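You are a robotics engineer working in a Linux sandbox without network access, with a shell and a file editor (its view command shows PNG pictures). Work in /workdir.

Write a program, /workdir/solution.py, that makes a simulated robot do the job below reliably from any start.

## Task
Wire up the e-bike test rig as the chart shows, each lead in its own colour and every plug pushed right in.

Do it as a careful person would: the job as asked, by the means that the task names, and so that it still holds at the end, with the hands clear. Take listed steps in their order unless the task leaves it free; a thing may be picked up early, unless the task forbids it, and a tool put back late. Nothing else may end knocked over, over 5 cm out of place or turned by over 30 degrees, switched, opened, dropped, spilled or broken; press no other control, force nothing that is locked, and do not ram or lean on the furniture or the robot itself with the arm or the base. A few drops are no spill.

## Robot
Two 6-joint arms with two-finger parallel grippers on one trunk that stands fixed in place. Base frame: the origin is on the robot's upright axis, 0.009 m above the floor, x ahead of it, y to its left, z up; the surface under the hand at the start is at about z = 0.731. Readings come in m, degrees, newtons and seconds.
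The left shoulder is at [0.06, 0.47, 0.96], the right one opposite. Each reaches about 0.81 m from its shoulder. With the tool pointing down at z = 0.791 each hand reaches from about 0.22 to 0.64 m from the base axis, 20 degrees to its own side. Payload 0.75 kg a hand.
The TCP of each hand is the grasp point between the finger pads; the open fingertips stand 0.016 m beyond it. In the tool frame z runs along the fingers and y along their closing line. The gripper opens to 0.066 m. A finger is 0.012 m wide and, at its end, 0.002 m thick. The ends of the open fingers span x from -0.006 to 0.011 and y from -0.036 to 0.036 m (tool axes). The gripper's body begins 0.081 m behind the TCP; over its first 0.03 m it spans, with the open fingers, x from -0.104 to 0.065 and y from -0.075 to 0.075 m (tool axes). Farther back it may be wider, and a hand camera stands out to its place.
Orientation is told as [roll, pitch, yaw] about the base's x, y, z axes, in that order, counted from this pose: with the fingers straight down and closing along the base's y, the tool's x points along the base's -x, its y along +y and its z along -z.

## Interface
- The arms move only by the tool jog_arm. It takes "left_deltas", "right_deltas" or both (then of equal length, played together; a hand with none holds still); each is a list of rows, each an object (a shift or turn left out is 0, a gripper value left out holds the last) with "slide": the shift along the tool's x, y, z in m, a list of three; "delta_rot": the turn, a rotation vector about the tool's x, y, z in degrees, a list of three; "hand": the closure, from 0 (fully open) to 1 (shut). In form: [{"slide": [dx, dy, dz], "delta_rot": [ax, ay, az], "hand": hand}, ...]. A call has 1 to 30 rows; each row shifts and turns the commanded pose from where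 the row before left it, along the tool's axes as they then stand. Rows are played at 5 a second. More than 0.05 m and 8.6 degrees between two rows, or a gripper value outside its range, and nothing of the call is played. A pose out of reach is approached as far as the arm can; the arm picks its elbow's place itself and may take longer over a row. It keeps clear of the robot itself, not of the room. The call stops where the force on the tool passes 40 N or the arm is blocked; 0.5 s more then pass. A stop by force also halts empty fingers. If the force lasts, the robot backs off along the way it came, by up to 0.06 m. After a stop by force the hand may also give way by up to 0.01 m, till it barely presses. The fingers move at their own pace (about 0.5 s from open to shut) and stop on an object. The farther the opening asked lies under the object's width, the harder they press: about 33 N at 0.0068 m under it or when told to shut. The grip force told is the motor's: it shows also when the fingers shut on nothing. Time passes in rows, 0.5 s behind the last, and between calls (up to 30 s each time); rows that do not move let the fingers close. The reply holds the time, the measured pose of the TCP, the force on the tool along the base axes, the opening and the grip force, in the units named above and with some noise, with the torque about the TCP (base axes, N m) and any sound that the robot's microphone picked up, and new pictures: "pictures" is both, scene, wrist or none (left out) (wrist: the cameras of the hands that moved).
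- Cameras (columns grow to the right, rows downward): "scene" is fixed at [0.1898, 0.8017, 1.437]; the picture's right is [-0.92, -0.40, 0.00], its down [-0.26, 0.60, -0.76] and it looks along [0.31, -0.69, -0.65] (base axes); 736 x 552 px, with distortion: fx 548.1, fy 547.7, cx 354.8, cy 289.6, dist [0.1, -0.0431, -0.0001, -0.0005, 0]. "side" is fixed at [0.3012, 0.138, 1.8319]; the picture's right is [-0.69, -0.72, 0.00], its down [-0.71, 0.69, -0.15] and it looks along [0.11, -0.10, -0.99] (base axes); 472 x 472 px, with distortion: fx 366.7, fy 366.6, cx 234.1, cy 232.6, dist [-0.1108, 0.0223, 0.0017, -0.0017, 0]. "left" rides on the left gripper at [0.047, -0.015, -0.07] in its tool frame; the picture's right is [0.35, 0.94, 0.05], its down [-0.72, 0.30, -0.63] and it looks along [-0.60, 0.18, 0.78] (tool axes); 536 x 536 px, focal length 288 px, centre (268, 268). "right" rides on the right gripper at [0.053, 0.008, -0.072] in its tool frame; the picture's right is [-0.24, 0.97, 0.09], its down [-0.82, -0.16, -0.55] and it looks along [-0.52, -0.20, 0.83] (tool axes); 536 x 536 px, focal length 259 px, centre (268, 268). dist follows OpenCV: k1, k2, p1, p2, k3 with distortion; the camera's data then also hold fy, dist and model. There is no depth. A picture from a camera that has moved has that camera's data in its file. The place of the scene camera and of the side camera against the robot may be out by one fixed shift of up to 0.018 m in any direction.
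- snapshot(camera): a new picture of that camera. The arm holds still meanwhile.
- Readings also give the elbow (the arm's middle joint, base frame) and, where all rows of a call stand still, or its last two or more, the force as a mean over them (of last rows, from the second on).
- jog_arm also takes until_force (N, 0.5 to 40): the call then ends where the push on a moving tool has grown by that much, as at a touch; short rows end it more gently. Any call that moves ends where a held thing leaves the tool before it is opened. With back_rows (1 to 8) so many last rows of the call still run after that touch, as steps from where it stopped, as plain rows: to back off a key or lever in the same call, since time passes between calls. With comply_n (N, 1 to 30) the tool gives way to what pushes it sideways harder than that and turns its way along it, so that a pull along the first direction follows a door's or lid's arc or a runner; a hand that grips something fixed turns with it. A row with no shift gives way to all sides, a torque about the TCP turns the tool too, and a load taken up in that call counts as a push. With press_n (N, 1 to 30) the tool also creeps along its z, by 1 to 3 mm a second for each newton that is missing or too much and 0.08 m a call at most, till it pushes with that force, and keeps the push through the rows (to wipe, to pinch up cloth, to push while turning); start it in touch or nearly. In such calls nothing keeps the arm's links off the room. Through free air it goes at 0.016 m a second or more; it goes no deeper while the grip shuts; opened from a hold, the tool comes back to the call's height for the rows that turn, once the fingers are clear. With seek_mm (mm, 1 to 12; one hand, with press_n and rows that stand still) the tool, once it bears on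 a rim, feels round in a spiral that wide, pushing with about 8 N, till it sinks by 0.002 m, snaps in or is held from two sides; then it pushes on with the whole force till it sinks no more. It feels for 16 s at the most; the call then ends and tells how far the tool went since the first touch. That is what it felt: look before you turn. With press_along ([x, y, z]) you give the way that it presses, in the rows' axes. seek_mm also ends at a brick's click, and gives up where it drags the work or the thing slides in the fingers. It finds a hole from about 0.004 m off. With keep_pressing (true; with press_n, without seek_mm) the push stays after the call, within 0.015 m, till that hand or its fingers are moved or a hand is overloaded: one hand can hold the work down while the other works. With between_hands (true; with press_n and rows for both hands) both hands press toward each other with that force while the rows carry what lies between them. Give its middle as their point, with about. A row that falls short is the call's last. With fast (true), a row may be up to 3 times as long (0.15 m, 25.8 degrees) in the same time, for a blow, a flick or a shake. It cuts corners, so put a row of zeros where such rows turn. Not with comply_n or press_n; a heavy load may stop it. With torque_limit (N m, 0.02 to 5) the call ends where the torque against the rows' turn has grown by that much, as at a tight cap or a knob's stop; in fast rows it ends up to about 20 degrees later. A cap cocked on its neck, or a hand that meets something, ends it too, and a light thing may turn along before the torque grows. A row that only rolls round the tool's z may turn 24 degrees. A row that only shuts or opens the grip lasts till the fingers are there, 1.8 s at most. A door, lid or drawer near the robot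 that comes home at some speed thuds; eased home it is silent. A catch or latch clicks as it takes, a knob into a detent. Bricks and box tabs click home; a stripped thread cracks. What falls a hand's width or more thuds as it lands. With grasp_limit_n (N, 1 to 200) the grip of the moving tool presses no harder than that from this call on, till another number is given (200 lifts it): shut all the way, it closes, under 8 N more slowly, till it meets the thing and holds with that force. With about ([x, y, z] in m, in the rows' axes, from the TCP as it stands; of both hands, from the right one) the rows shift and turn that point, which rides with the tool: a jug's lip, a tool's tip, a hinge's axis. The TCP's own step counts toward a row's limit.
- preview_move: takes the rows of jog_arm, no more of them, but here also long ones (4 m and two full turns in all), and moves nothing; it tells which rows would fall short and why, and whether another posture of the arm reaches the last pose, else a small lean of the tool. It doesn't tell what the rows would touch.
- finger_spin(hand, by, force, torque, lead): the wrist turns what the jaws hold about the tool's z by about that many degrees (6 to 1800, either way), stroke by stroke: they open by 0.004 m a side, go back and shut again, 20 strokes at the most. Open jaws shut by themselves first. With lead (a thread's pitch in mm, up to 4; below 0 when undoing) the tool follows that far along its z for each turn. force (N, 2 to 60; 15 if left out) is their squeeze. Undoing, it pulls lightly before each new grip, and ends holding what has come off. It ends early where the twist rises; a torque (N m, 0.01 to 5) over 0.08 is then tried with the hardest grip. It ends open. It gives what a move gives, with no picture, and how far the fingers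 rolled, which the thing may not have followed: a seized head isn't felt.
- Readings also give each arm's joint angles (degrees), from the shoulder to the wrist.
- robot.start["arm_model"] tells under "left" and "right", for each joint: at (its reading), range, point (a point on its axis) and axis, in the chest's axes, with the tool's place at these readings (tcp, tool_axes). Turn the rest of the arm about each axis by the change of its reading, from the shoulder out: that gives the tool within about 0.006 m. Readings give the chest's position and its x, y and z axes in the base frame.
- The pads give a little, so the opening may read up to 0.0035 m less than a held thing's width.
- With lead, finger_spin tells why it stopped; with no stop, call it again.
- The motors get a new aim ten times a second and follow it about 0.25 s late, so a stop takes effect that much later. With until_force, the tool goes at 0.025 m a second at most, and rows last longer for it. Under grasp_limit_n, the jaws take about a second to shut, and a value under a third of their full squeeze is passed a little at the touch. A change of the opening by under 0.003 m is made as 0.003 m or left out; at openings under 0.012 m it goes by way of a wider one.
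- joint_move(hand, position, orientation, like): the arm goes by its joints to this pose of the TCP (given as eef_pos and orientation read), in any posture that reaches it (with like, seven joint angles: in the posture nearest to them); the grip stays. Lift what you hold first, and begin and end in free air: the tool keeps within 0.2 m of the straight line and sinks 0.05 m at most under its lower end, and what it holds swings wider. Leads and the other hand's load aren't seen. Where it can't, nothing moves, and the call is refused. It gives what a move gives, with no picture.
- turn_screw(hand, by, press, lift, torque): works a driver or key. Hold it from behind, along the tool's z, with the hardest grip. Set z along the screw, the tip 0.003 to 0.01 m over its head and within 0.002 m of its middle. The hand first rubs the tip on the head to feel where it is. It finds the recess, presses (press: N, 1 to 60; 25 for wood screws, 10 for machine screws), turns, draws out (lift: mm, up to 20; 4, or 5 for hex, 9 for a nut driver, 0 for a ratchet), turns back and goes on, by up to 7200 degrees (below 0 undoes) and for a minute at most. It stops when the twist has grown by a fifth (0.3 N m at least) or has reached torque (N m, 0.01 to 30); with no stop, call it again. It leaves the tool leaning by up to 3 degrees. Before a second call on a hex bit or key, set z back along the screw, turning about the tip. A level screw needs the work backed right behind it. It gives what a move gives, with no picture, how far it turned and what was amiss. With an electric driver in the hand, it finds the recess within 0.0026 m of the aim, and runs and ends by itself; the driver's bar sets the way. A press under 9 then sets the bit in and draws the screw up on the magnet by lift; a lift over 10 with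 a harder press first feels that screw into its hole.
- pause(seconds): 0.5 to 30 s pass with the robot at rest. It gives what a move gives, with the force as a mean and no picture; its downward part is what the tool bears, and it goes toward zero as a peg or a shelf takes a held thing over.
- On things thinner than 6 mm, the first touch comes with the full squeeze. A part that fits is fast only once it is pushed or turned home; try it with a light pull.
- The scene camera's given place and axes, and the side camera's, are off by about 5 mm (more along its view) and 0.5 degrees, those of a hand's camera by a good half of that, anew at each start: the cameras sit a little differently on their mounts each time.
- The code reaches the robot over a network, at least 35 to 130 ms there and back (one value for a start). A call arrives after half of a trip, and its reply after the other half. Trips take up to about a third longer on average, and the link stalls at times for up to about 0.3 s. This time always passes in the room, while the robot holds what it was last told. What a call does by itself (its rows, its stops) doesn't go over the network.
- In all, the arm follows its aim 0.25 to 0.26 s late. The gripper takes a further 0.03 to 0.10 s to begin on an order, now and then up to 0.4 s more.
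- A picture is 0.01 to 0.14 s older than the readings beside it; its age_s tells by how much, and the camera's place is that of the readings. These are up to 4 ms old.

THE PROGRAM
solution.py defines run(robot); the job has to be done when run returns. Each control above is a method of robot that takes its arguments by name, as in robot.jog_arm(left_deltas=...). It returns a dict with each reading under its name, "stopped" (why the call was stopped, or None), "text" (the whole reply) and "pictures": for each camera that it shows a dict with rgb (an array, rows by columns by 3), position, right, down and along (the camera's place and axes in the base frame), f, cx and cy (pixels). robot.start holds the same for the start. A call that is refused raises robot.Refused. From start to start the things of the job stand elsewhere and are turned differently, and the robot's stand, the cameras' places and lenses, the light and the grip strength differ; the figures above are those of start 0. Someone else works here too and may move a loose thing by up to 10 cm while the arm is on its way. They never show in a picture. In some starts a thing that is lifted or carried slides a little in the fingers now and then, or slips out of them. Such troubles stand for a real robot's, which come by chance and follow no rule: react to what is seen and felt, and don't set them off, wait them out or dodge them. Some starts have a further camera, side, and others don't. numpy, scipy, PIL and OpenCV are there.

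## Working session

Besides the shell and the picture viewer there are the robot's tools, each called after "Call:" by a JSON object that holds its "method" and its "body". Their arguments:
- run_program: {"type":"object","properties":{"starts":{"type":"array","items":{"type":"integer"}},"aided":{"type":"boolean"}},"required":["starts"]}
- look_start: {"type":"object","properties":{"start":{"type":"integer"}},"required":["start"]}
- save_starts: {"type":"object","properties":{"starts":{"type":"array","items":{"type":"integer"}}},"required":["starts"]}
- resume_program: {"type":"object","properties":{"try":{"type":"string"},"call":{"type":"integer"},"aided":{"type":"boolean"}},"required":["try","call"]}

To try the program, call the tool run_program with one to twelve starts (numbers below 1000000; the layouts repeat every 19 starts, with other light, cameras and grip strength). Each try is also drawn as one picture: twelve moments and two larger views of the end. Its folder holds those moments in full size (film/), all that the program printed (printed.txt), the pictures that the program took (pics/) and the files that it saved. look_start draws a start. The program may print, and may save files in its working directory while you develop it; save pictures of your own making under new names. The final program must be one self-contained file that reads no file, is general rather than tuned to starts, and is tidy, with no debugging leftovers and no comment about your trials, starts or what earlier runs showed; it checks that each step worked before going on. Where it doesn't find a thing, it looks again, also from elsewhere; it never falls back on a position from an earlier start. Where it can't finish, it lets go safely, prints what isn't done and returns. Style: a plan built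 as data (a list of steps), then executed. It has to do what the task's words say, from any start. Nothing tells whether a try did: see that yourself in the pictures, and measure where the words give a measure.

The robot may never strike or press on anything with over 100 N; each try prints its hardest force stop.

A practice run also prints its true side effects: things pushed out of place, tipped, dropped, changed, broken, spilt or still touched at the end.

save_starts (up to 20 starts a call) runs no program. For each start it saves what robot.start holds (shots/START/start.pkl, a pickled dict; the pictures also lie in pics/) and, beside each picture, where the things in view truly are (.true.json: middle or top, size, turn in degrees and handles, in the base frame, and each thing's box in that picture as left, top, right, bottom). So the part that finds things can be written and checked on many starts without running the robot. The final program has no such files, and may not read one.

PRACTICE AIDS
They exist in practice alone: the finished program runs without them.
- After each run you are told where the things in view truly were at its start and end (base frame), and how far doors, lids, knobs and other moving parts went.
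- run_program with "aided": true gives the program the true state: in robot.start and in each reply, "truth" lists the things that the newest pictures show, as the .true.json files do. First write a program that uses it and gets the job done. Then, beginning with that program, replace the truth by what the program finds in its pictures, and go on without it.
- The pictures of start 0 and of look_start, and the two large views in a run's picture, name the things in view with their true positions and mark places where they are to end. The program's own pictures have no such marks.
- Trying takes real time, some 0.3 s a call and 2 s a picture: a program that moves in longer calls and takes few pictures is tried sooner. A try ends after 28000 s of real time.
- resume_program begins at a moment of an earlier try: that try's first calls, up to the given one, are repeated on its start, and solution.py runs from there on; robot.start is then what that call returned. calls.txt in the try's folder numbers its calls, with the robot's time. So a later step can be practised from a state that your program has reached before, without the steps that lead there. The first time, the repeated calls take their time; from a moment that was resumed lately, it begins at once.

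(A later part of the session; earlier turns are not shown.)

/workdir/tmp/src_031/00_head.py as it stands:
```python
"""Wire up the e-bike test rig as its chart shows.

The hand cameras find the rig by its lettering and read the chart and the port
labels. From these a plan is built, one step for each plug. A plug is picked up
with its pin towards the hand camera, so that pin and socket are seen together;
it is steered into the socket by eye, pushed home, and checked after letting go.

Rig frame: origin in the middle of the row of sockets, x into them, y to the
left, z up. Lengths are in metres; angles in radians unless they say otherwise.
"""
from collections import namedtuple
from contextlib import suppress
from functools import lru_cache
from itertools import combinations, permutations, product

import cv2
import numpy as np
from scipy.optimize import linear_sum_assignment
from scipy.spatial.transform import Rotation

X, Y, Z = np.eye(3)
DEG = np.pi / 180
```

View /workdir/tmp/m.jpg

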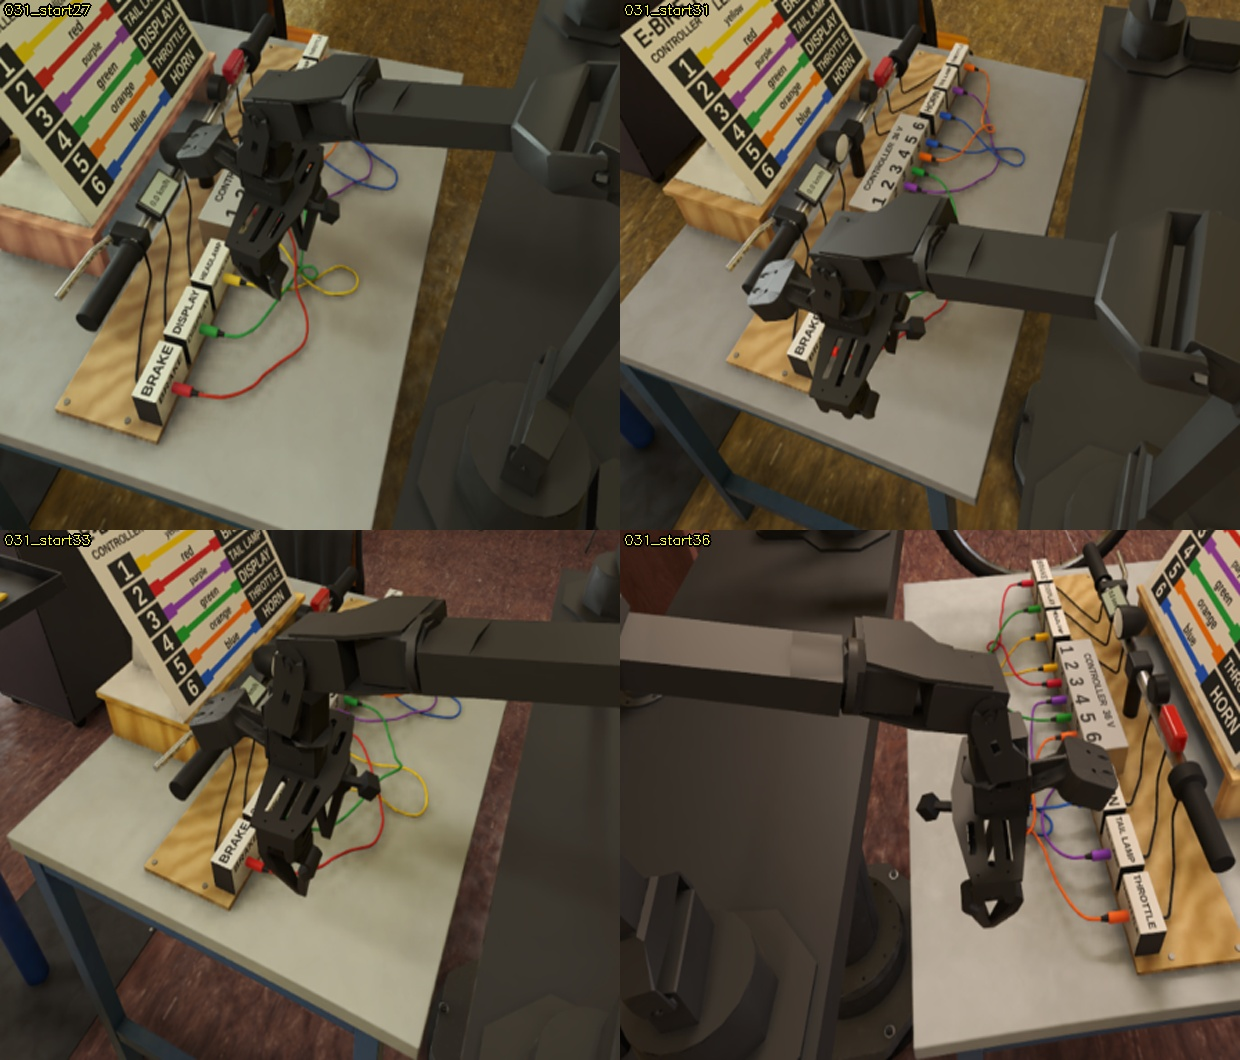

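```bash
cd /workdir && wc -l src/* && cat mk.sh && cat tmp/dev_head.py tmp/dev_tail.py tmp/full.py | head -80
```

```text
    22 src/00_head.py
   104 src/10_geom.py
   138 src/20_print.py
    81 src/30_rig.py
    61 src/35_chart.py
   285 src/40_plugs.py
   300 src/50_arm.py
   296 src/60_cell.py
   173 src/70_pick.py
   173 src/80_insert.py
   211 src/85_park.py
   225 src/90_plan.py
  2069 total
#!/bin/bash
# usage: mk.sh extra files...
cd /workdir; cat src/00_head.py tmp/dev_head.py $(ls src/[1-9]*.py) "$@" tmp/dev_tail.py > solution.py; python3 -c "import solution"

import pickle as _pickle, time as _time
MMDEG = np.array([1e3, 1e3, 1e3, 57.3, 57.3, 57.3])
_LOG = []
_TRACE = [None]
_T0 = _time.time()
def trace(*a):
    def f(x):
        if isinstance(x, np.ndarray): return '[' + ' '.join(f'{v:.2f}' for v in x.ravel()) + ']'
        if isinstance(x, float): return f'{x:.3f}'
        return str(x)
    print(f'#{len(_LOG)}', *map(f, a), file=_TRACE[0], flush=True)
def _strip(r):
    return {k: ({c: {a: b for a, b in p.items() if a != 'rgb'} | {'png': cv2.imencode('.png', p['rgb'], [cv2.IMWRITE_PNG_COMPRESSION, 1])[1]} for c, p in v.items()} if k == 'pictures' else v) for k, v in r.items()}
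_KEEP = {}
def keep(name, value):
    _KEEP[name, len(_LOG)] = value
class _Rec:
    def __init__(s, robot):
        s._r = robot; s.start = robot.start; s.Refused = robot.Refused
    def __getattr__(s, n):
        def call(**k):
            r = getattr(s._r, n)(**k)
            _LOG.append((n, k, _strip(r), _time.time() - _T0))
            ex = [l for l in r['text'].split('\n') if not l.startswith(('time', 'left_', 'right_', 'chest', 'left joints', 'right joints', 'taken', 'stops so far'))]
            if ex: trace('!!', r.get('time'), *ex)
            return r
        return call
def save_state(cell, **more):
    d = {a.side: dict(rig=(a.rig.p, a.rig.R), seat=(a.seat.p, a.seat.R), command=(a.command.p, a.command.R), zeros=a.zeros, sag=a.sag, spread=a.spread, way=a.way, astray=a.astray, slack=dict(a.slack.__dict__), palette=dict(a.palette.__dict__)) for a in cell.arms}
    keep('state', _pickle.dumps((d, (dict(cell.filled), dict(cell.hints)), {k: tuple(v) if isinstance(v, tuple) else v for k, v in more.items()})))
def load_state(robot, blob):
    d, filled, more = _pickle.loads(blob)
    robot.start = dict(robot.start); robot.start['pictures'] = {s: dict(position=[0, 0, 0], right=X, down=Y, along=Z) for s in ('left', 'right')}
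    cell = Cell(robot); cell.filled, cell.hints = filled
    for a in cell.arms:
        for k, v in d[a.side].items():
            if k in ('slack', 'palette'): getattr(a, k).__dict__.update(v)
            else: setattr(a, k, Pose(*v) if isinstance(v, tuple) else v)
    cell.marks = controller_marks() + socket_marks() + [m for n, y in zip(PORT_NAMES, BLOCK_Y) for m in label_marks(n, y, 2)]
    return cell, more

_run = run
def run(robot):
    _TRACE[0] = open('trace.txt', 'w')
    try:
        _run(_Rec(robot))
    finally:
        _pickle.dump((_strip(robot.start), _LOG, _KEEP), open('log.pkl', 'wb'))
        print('real', round(_time.time() - _T0), 'cpu', round(_time.process_time()), 'pics', sum(len(x[2].get('pictures') or {}) for x in _LOG))

_co=carry_out
def carry_out(cell,step,*a):
    save_state(cell);return _co(cell,step,*a)
```

```bash
cd /workdir && cat src/85_park* src/90_plan*
```

```text
# ------------------------------------------------- laying a plug down on its way

RETILT_COST = 4
SPAN = 0.27  # between the plugs of a lead that is laid out slack
HOIST_Z, TOUCHDOWN_Z = 0.51, 0.38  # held this high by one end, a lead hangs clear, or its other end lies on the table
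RELAY_COST = 45  # of a spot from which a plug would have to be moved once more


def lean(grip):
    return ((grip.tilt - Grip().tilt) / (12 * DEG)) ** 2 + (grip.roll / (10 * DEG)) ** 2


# The grips that are good enough to push a plug in with, and their costs.
FIRM_GRIPS = {grip: lean(grip) + (grip.roll / (14 * DEG)) ** 4
              for grip in (Grip(tilt * DEG, roll * DEG, Grip().along if tilt > 15 else 0.002)
                           for roll, tilt in product((0, -9, 9, -18, 18, -26, 26), (25, 19, 31, 12, 37, 0)))}
LEVEL_GRIPS = [Grip(tilt * DEG, opening=0.018) for tilt in (25, 32, 39)]


@lru_cache(None)
def tilted_entries(cell, step, arm, tilt):
    return list(entries(cell, step, arm, in_hand(Plug(step.colour, LYING_Z * Z, X), Grip(tilt))))


def retilted_entries(cell, step, arm):
    return [goal.plus(RETILT_COST) for grip in LEVEL_GRIPS for goal in tilted_entries(cell, step, arm, grip.tilt)]


def usual_entries(cell, step, arm, tilt):
    return tilted_entries(cell, step, arm, tilt) + retilted_entries(cell, step, arm)


def other_leads(cell, colour):
    return (cell.leads >= 0) & (cell.leads != COLOURS.index(colour))


def cramped(cell, colour, middles, axes):
    """For plugs of this colour that lie with these middles and axes, the cost of other leads close by."""
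    room = on_grid(cv2.distanceTransform(np.uint8(~other_leads(cell, colour)), cv2.DIST_L2, 3) * GRID_STEP,
                   middles[:, None] + np.array([[-0.03], [-0.008], [0.008], [0.02]]) * axes[:, None])
    return 2 * np.maximum(1 - room / (0.01, 0.025, 0.025, 0.012), 0).sum(axis=1)


def leave_lying(cell, step, arm):
    cell.hints[step.colour] = arm.tool(arm.held.middle)[1]
    let_go(cell, arm)


def retilt(cell, step, arm):
    """If the socket calls for another tilt, hold the plug softly and let the table turn it in the fingers."""
    def best(goals, last_heading=0.0):
        return carry(cell, step, arm.q, arm.held.moved(arm.tool).heading, goals, last_heading)

    def settings():
        x, aside, headings = np.array(list(product(np.arange(-0.2, -0.07, 0.03), np.linspace(-0.075, 0.075, 7),
                                                   (-0.5, 0, 0.5)))).T
        middles = np.c_[x, step.y + aside, np.full(len(x), LYING_Z)]
        costs = 3 * cramped(cell, step.colour, middles, direction(headings))
        costs += 15 * apart(middles, step.other_y * Y) - 10 * x
        for middle, heading, cost in zip(middles, headings, costs):
            spot = Plug(step.colour, middle, direction(heading))
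            for grip in LEVEL_GRIPS:
                way = best(descents(cell, arm, grip_pose(spot, grip), spot, grip.opening), heading)
                if way.cost < np.inf:
                    onward = carry(cell, step, way.q, heading, tilted_entries(cell, step, arm, grip.tilt))
                    yield Choice(cost + way.cost + onward.cost + lean(grip) / 2, way.q, (spot, grip))

    for reluctance in (0, 3):
        if best(entries(cell, step, arm, arm.held)).cost <= best(retilted_entries(cell, step, arm)).cost + reluctance:
            return
        choice = cheapest(settings())
        cell.travel(arm, choice, pace=0.7)
        spot, grip = choice.what
        pose = grip_pose(spot, grip)
        trace("retilt", choice.cost, pose.p * 1e3, spot.heading / DEG, grip.tilt / DEG)
        free = lower(cell, arm, pose.shifted(0.005 * Z))
        cell.play(arm, [{"hand": 1}], grasp_limit_n=SOFT_SQUEEZE)
        settle(cell, arm, pose, free)
        see_held(arm, take(cell, arm, spot, grip))


@lru_cache(None)
def ways_in(cell, step):
    """For each hand and firm grip, what it costs at the least to put the step's plug in with them."""
    return [Choice(cost + cheapest(usual_entries(cell, step, arm, grip.tilt)).cost, what=(arm, grip))
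            for (grip, cost), arm in product(FIRM_GRIPS.items(), cell.arms)]


@lru_cache(None)
def prospect(cell, step, x, y, heading):
    """How much worse than at best a plug that lies there can be taken to the step's socket."""
    spot = Plug(step.colour, np.array([x, y, LYING_Z]), direction(heading))
    least = cheapest(ways_in(cell, step)).cost
    best = least + RELAY_COST + 60 * apart(spot.middle, (-0.12, step.y, 0))
    for cost, _, (arm, grip) in ways_in(cell, step):
        if cost < best:
            for strain, q, _ in descents(cell, arm, grip_pose(spot, grip), spot, grip.opening):
                entry = carry(cell, step, q, heading, usual_entries(cell, step, arm, grip.tilt))
                best = min(best, FIRM_GRIPS[grip] + strain + entry.cost)
    return best - least


def off_middle(points):
    """The cost of these points for a plug that comes down only about there."""
    return ((points[..., 0] + 0.15) / 0.035) ** 2 + (np.maximum(np.abs(points[..., 1]) - 0.27, 0) / 0.03) ** 2


def resting_spots(cell, plug):
    """Ways for this plug to lie elsewhere, each pointing as its lead would hold it there, and their costs.

    The rest of the lead is to stay on the table.
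    """
    if not cell.anchors(plug.colour):
        middles, axes = np.array(list(product(GRID[140:261:30, 110:891:30].reshape(-1, 3),
                                              direction(np.array([-105, -90, -70, 70, 90, 105]) * DEG)))).swapaxes(0, 1)
        costs = off_middle(middles - SPAN * axes)
    for anchor in cell.anchors(plug.colour):
        middles = GRID[110:291:15, 110:891:15].reshape(-1, 3)
        bends = plug.middle - LEG * plug.axis - np.outer(0.3 * apart(middles, plug.middle), X)
        bends[:, 2] = LYING_Z
        for _ in range(20):
            bends = anchor + 0.85 * LEG * unit(middles + LEG * unit(bends - middles) - anchor)
        axes = unit(middles - bends)
        costs = np.interp(apart(middles, anchor), np.array([1.5, 1.85, 1.86]) * LEG, (0, 8, np.inf))
        costs += 0.3 * np.arccos(axes[:, 0]) ** 2 + (from_edge(middles - LEG * axes).clip(max=0) / 0.02) ** 2
        costs += 4 * apart(middles, plug.middle)
    costs += cramped(cell, plug.colour, middles, axes) + ((middles[:, 0] + 0.14) / 0.05) ** 2
    return [Choice(costs[k], what=Plug(plug.colour, middles[k], axes[k])) for k in np.argsort(costs)]


def landing(cell, step):
    """Where the lead's other plug should come to lie while this step's goes to its socket."""
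    crowd = cv2.GaussianBlur(np.float32(other_leads(cell, step.colour)), (0, 0), 0.035 / GRID_STEP)
    points, crowds = GRID[150:231:20, 160:841:20].reshape(-1, 3), crowd[150:231:20, 160:841:20].ravel()
    outward = points - (-0.045, step.y, LYING_Z)
    costs = 30 * crowds + off_middle(points) + ((np.linalg.norm(outward, axis=1) - SPAN) / 0.04) ** 2
    second = step._replace(y=step.other_y, other_y=step.y)
    return points[min(np.argsort(costs)[:24], key=lambda k: costs[k] + 3 * (outward[k, 1] * (second.y - step.y) < 0)
                      + prospect(cell, second, *points[k, :2], np.arctan2(outward[k, 1], outward[k, 0])) / 2)]


def hoist(cell, arm, q, spot):
    """Draw the held lead up, out of and clear of all others, and let its far end down on the spot.

    On the way up, the wrist turns as it is in the posture q.
    """
    x, y, _ = arm.tool.p
    cell.rest(cell.arms[arm is cell.arms[0]])
    for point in ((x - 0.13) / 2, y, HOIST_Z / 2), (-0.13, y, HOIST_Z), (*spot[:2], HOIST_Z), (*spot[:2], TOUCHDOWN_Z):
        for bend in np.arange(70, 20, -8) * DEG * np.sign(q[4]):
            aloft = arm.linkage.reach(np.r_[arm.q[:3], q[3], bend, q[5]], arm.rig(point), rounds=20)
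            if aloft[2] > arm.linkage.crank + 30 * DEG:
                break
        cell.fly(arm, aloft, pace=0.5)
        trace("hoist", np.array(point) * 1e3, arm.tool.p * 1e3, arm.q / DEG)


def parking(cell, step, arm, held, q, start, limit=np.inf):
    """The best pose, if its cost is under the limit, in which to lay down a plug that was taken up at start."""
    best, heading = Choice(), held.moved(arm.tool_at(q)).heading
    for cost, _, spot in resting_spots(cell, start):
        for roll in np.array([0, -12, 12, -24, 24]) * DEG:
            rolled = cost + (roll / (10 * DEG)) ** 2
            if rolled >= limit:
                break
            pose = laying_pose(held, spot, roll)
            laying = carry(cell, step, q, heading, descents(cell, arm, pose, spot, Grip().opening), spot.heading)
            if rolled + laying.cost < limit:
                x, y, _ = spot.middle
                recoil = 0.015 * round(np.clip((start.middle[1] - y) / 0.06, -2, 2))
                onward = prospect(cell, step, x, round(y + recoil, 3), round(spot.heading / 0.15) * 0.15)
                if rolled + laying.cost + onward < limit:
                    limit = rolled + laying.cost + onward
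                    best = Choice(limit, laying.q, pose)
    return best


def put_down(cell, step, arm):
    """Lay the held plug on a free spot, from which it can be taken to the step's socket."""
    choice = parking(cell, step, arm, arm.held, arm.q, arm.taken)
    if choice.cost == np.inf:
        raise Setback("there is no spot for the plug")
    pose, spot = choice.what, arm.held.moved(choice.what)
    if not cell.anchors(step.colour):
        hoist(cell, arm, choice.q, spot.middle - SPAN * spot.axis)
    cell.travel(arm, choice, pace=0.7)
    trace("park", choice.cost, arm.held.moved(pose).middle * 1e3, arm.held.moved(pose).heading / DEG, choice.q / DEG)
    lower(cell, arm, pose.shifted(0.002 * Z))
    leave_lying(cell, step, arm)
    cell.move(arm, pose.shifted(0.06 * Z), pace=0.3)


def haul(cell, step, arm):
    """Lift the held cord towards the rig, so that a plug which hangs over the table's edge comes up."""
    anchor, = cell.anchors(step.colour)
    arm.held = arm.held.shifted(max(2 * LEG - apart(anchor, arm.taken.middle), 0) * arm.held.axis)
    plug = arm.held.moved(arm.tool)
    heading = -np.sign(anchor[1]) * np.pi / 2

    def lifts():
        for slant, swing in product((0.3, 0.6, 1, 1.5), (0, -0.5, 0.5)):
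            pose = Pose(anchor + apart(anchor, arm.tool.p) * unit(Z - 0.3 * X + (slant - 0.3) * direction(heading)),
                        about(Z, heading + swing - plug.heading) @ arm.tool.R)
            if clearance(arm, pose, 0, cell.filled) > 0.01:
                yield from (choice.plus(3 * slant + abs(swing)) for choice in arm.postures(pose))

    choice = carry(cell, step, arm.q, plug.heading, lifts(), heading)
    trace("haul", choice)
    cell.travel(arm, choice, pace=0.4)


# -------------------------------------------------------------------- the plan

Pick = namedtuple("Pick", "arm plug grip direct")  # if not direct, the plug is first laid down elsewhere
DETOUR_COST = 5
LEANS = [(tilt * DEG, roll * DEG) for tilt, roll in product((25, 12, 0, 35), (0, -10, 10, -20, 20, -28, 28))]
BODY_HOLDS = ((-0.003, 0.024), (-0.003, 0.02))
CORD_HOLDS = ((-0.04, 0.018), (-0.06, 0.02), (-0.09, 0.022), (-0.12, 0.022))


class Step(namedtuple("Step", "colour socket y other_y")):
    """One plug to put into the socket at y. Its lead's other end goes to other_y."""

    @property
    def middle(self):
        return (self.y + self.other_y) / 2


def hangs_over(plug):
    """Whether this is just the point where a cord goes over the table's edge."""
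    return not plug.share and from_edge(plug.middle) < 0.02


def choose_pick(cell, step, plug, by_cord):
    """With which hand and how to take the plug for this step. What has been tried before counts as worse."""
    def picks(arm, grips, direct):
        first = next(iter(grips))
        target = straightened(cell, plug, first)
        crowd = crowding(cell, target, first)
        for grip, cost in grips.items():
            hold = 0.5 * crowd if target is plug else 1.5 * crowd + 3 + (grip.roll / (12 * DEG)) ** 2
            hold += 5 * (1 - plug.share)
            for strain, q, _ in descents(cell, arm, grip_pose(target, grip), target, grip.opening):
                repeats = sum(tried == step and np.abs(q - before).max() < 9 * DEG for tried, before in cell.picks)
                yield Choice(cost + hold - 60 * grip.along + strain + 2 * repeats ** 2, q, Pick(arm, plug, grip, direct))

    def onward(choice, limit):
        arm, _, grip, direct = choice.what
        if direct:
            return carry(cell, step, choice.q, plug.heading, usual_entries(cell, step, arm, grip.tilt))
        target, least = straightened(cell, plug, grip), cheapest(ways_in(cell, step)).cost
        return parking(cell, step, arm, in_hand(target, grip), choice.q, target, limit - least).plus(least)

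    choices, best = [], Choice()
    for arm in cell.arms:
        choices += [] if by_cord else picks(arm, FIRM_GRIPS, True)
        for hold in CORD_HOLDS + (() if by_cord else BODY_HOLDS):
            grips = [Grip(*leaning, *hold) for leaning in LEANS]
            choices.append(cheapest(picks(arm, {grip: DETOUR_COST + lean(grip) for grip in grips}, False)))
    for choice in sorted(choices, key=lambda choice: choice.cost):
        if choice.cost < best.cost:
            best = cheapest([best, choice.plus(onward(choice, best.cost - choice.cost).cost)])
    return best


def seen_again(cell, view, plug):
    """The plug as this closer view shows it, if it does."""
    if not plug.share:
        cell.leads[cell.leads == COLOURS.index(plug.colour)] = -1
    plugs = [near for near in loose_plugs(cell, view) if near.colour == plug.colour]
    plugs += [] if plug.share else cord_ends(cell, plug.colour)
    return min((near for near in plugs if apart(near.middle, plug.middle) < (0.03 if plug.share else 0.06)),
               key=lambda near: apart(near.middle, plug.middle) + (not near.share), default=None)


def fetch(cell, step, by_cord):
    """Pick up the handier of the lead's loose plugs, after a close look at it. Returns how it was taken."""
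    if cheapest(ways_in(cell, step)).cost == np.inf:
        raise Setback("no hand reaches the socket")
    plug = None
    for last in (False, False, True):
        choice = cheapest(choose_pick(cell, step, end, by_cord or hangs_over(end))
                          for end in ([plug] if plug else find_plugs(cell, step.colour)))
        if choice.cost == np.inf:
            raise Setback("no hand can take the plug where it lies")
        arm, expected, grip, direct = choice.what
        trace("pick", choice.cost, arm.side, expected.middle * 1e3, expected.heading / DEG, np.array(grip[:3]) / (DEG, DEG, 1e-3), direct, choice.q / DEG)
        plug = seen_again(cell, cell.travel(arm, choice, opening=HOVER_OPENING, look=True), expected)
        if not plug and (last or grip.along < CORD_ALONG):
            plug = expected
        if plug and apart(plug.middle, expected.middle) < 0.016 and apart(plug.axis, expected.axis) < 0.3:
            cell.picks.append((step, choice.q))
            view = pick_up(cell, arm, plug, grip)
            if direct and entangled(view, see_held(arm, view)):
                raise Snag("another lead is caught in the fingers")
            if hangs_over(plug) and cell.anchors(step.colour):
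                haul(cell, step, arm)
            return choice.what
    raise Setback("the plug was not where it had been seen")


def connect(cell, step, afresh):
    """Bring a plug to the step's socket, by way of the table if it lies badly or has to change hands.

    With afresh, it is first drawn into the open by its cord.
    """
    if step.y in cell.filled:
        return press_home(cell, step, afresh)
    for by_cord in (afresh, False, False, False):
        arm, plug, grip, direct = fetch(cell, step, by_cord)
        if not direct:
            put_down(cell, step, arm)
            continue
        if step.other_y not in cell.filled:
            spot = landing(cell, step)
            hoist(cell, arm, carry(cell, step, arm.q, plug.heading, usual_entries(cell, step, arm, grip.tilt)).q, spot)
            cell.hints[step.colour] = spot[1]
        retilt(cell, step, arm)
        plug_in(cell, step, arm)
        if step.other_y in cell.filled:
            look_at_table(cell, step.middle)
        return
    raise Setback("the plug could not be brought within reach of the socket")


def free_hands(cell, step, caught):
    """After a setback, lay down what a hand still holds: on a free spot or, if it is caught, where it is."""
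    for arm in cell.arms:
        aloft = arm.held and step.y not in cell.filled and arm.tool(arm.held.middle)[2] > LYING_Z + 0.015
        if aloft and arm.width > 0.001:
            with suppress(Setback):
                ease_off(cell, arm)
                cell.move(arm, arm.tool.shifted(-np.clip(arm.tool.p[0] + 0.09, 0, 0.05) * X), pace=0.2)
                if not caught:
                    put_down(cell, step, arm)
            with suppress(Setback):
                if arm.held:
                    sink = min(clearance(arm, arm.tool, arm.width), arm.tool.p[2] - TABLE_Z - FINGERTIP - 0.005)
                    cell.move(arm, arm.tool.shifted(-sink * Z), pace=0.2)
        if arm.held:
            with suppress(Setback):
                leave_lying(cell, step, arm)


def carry_out(cell, step):
    """Try to do one step, a few times over if need be."""
    for cached in (tilted_entries, ways_in, prospect):
        cached.cache_clear()
    for afresh in (False, False, True, False, False, True, False):
        try:
            trace("STEP", step)
            return connect(cell, step, afresh)
        except Setback as setback:
            trace("SETBACK", setback)
            cell.troubles[step] = setback
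            free_hands(cell, step, caught=isinstance(setback, Snag))


def inspect(cell, plan):
    """Look along the sockets. Returns the steps whose plugs are not seen to be right in."""
    done = set()
    for step in sorted(plan, key=lambda step: step.y):
        if step not in done and step.y in cell.filled:
            with suppress(Setback):
                view = cell.look_at((-0.01, step.y, 0), 0.25 * X - Z, 0.19, (-40, -20, 0, 20, 40, 160, 180, 200))
                done.update(near for near in plan
                            if abs(near.y - step.y) < 0.09 and depth_seen(view, near) >= HOME_DEPTH)
    return [step for step in plan if step not in done]


def lead_steps(ends, *sockets):
    """A lead's two steps, beginning with the socket that is nearer to it."""
    (first_y, first), (second_y, second) = sorted(sockets, key=lambda socket: abs(socket[0] - ends[0].middle[1]))
    return Step(ends[0].colour, first, first_y, second_y), Step(ends[0].colour, second, second_y, first_y)


def burial(step, later, ends):
    """How badly the step's lead, once plugged in, lies over the lead with these ends that goes in later.

    Over a plug it is in the fingers' way; a cord that has to go to the rig's other side may catch on it.
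    """
    half, angles = abs(step.y - step.other_y) / 2, np.linspace(0, np.pi, 40)
    loop = np.c_[-0.045 - (1.2 * LEG - 0.6 * half) * np.sin(angles),
                 step.middle + half * np.cos(angles), np.full(len(angles), LYING_Z)]
    drag = 2 if step.middle * later.middle < 0 else 0.3
    cost = 0
    for plug in ends:
        leg = plug.middle - np.outer(np.linspace(0, LEG, 20), plug.axis)
        covered = np.exp(-(apart(leg[:, None], loop).min(axis=1) / 0.03) ** 2)
        cost += covered[0] + drag * np.max(covered * np.linspace(1, 0.3, len(leg)))
    return cost


def make_plan(cell):
    """One step for each plug, the leads in the order in which they bury one another least."""
    find_rig(cell)
    ports = dict(zip(read_labels(cell), BLOCK_Y))
    for arm in cell.arms:
        tune(cell, arm)
    plugs, ends, steps = [], {}, {}
    for y in (-0.29, 0, 0.29):
        with suppress(Setback):
            plugs = distinct(plugs + look_at_table(cell, y))
    for k, (colour, port) in enumerate(read_chart(cell)):
        ends[colour] = [plug for plug in plugs if plug.colour == colour][:2] or find_plugs(cell, colour)
        cell.hints[colour] = ends[colour][0].middle[1]
        steps[colour] = lead_steps(ends[colour], (CONTROLLER_Y[k], f"controller {k + 1}"), (ports[port], port))
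    harm = {(first, later): burial(steps[first][0], steps[later][0], ends[later]) + 2 * ends[later][0].middle[0]
            for first, later in permutations(steps, 2)}
    order = min(permutations(steps), key=lambda order: sum(harm[pair] for pair in combinations(order, 2)))
    trace("order", order, *[(pair, round(burial(steps[pair[0]][0], steps[pair[1]][0], ends[pair[1]]), 1)) for pair in combinations(order, 2) if harm[pair] > 0])
    return [step for colour in order for step in steps[colour]]


def run(robot):
    cell = Cell(robot)
    try:
        plan = make_plan(cell)
    except Setback as setback:
        print(f"Nothing is wired: {setback}.")
        return
    undone = plan
    for _ in range(4):
        for step in undone:
            carry_out(cell, step)
        undone = inspect(cell, plan)
        if not undone:
            break
    for arm in cell.arms:
        with suppress(Setback):
            cell.rest(arm)
    for step in undone:
        print(f"Not done: {step.colour} lead to {step.socket} ({cell.troubles.get(step, 'not seen right in')}).")
    print(f"{len(plan) - len(undone)} of {len(plan)} plugs are right in.")
```

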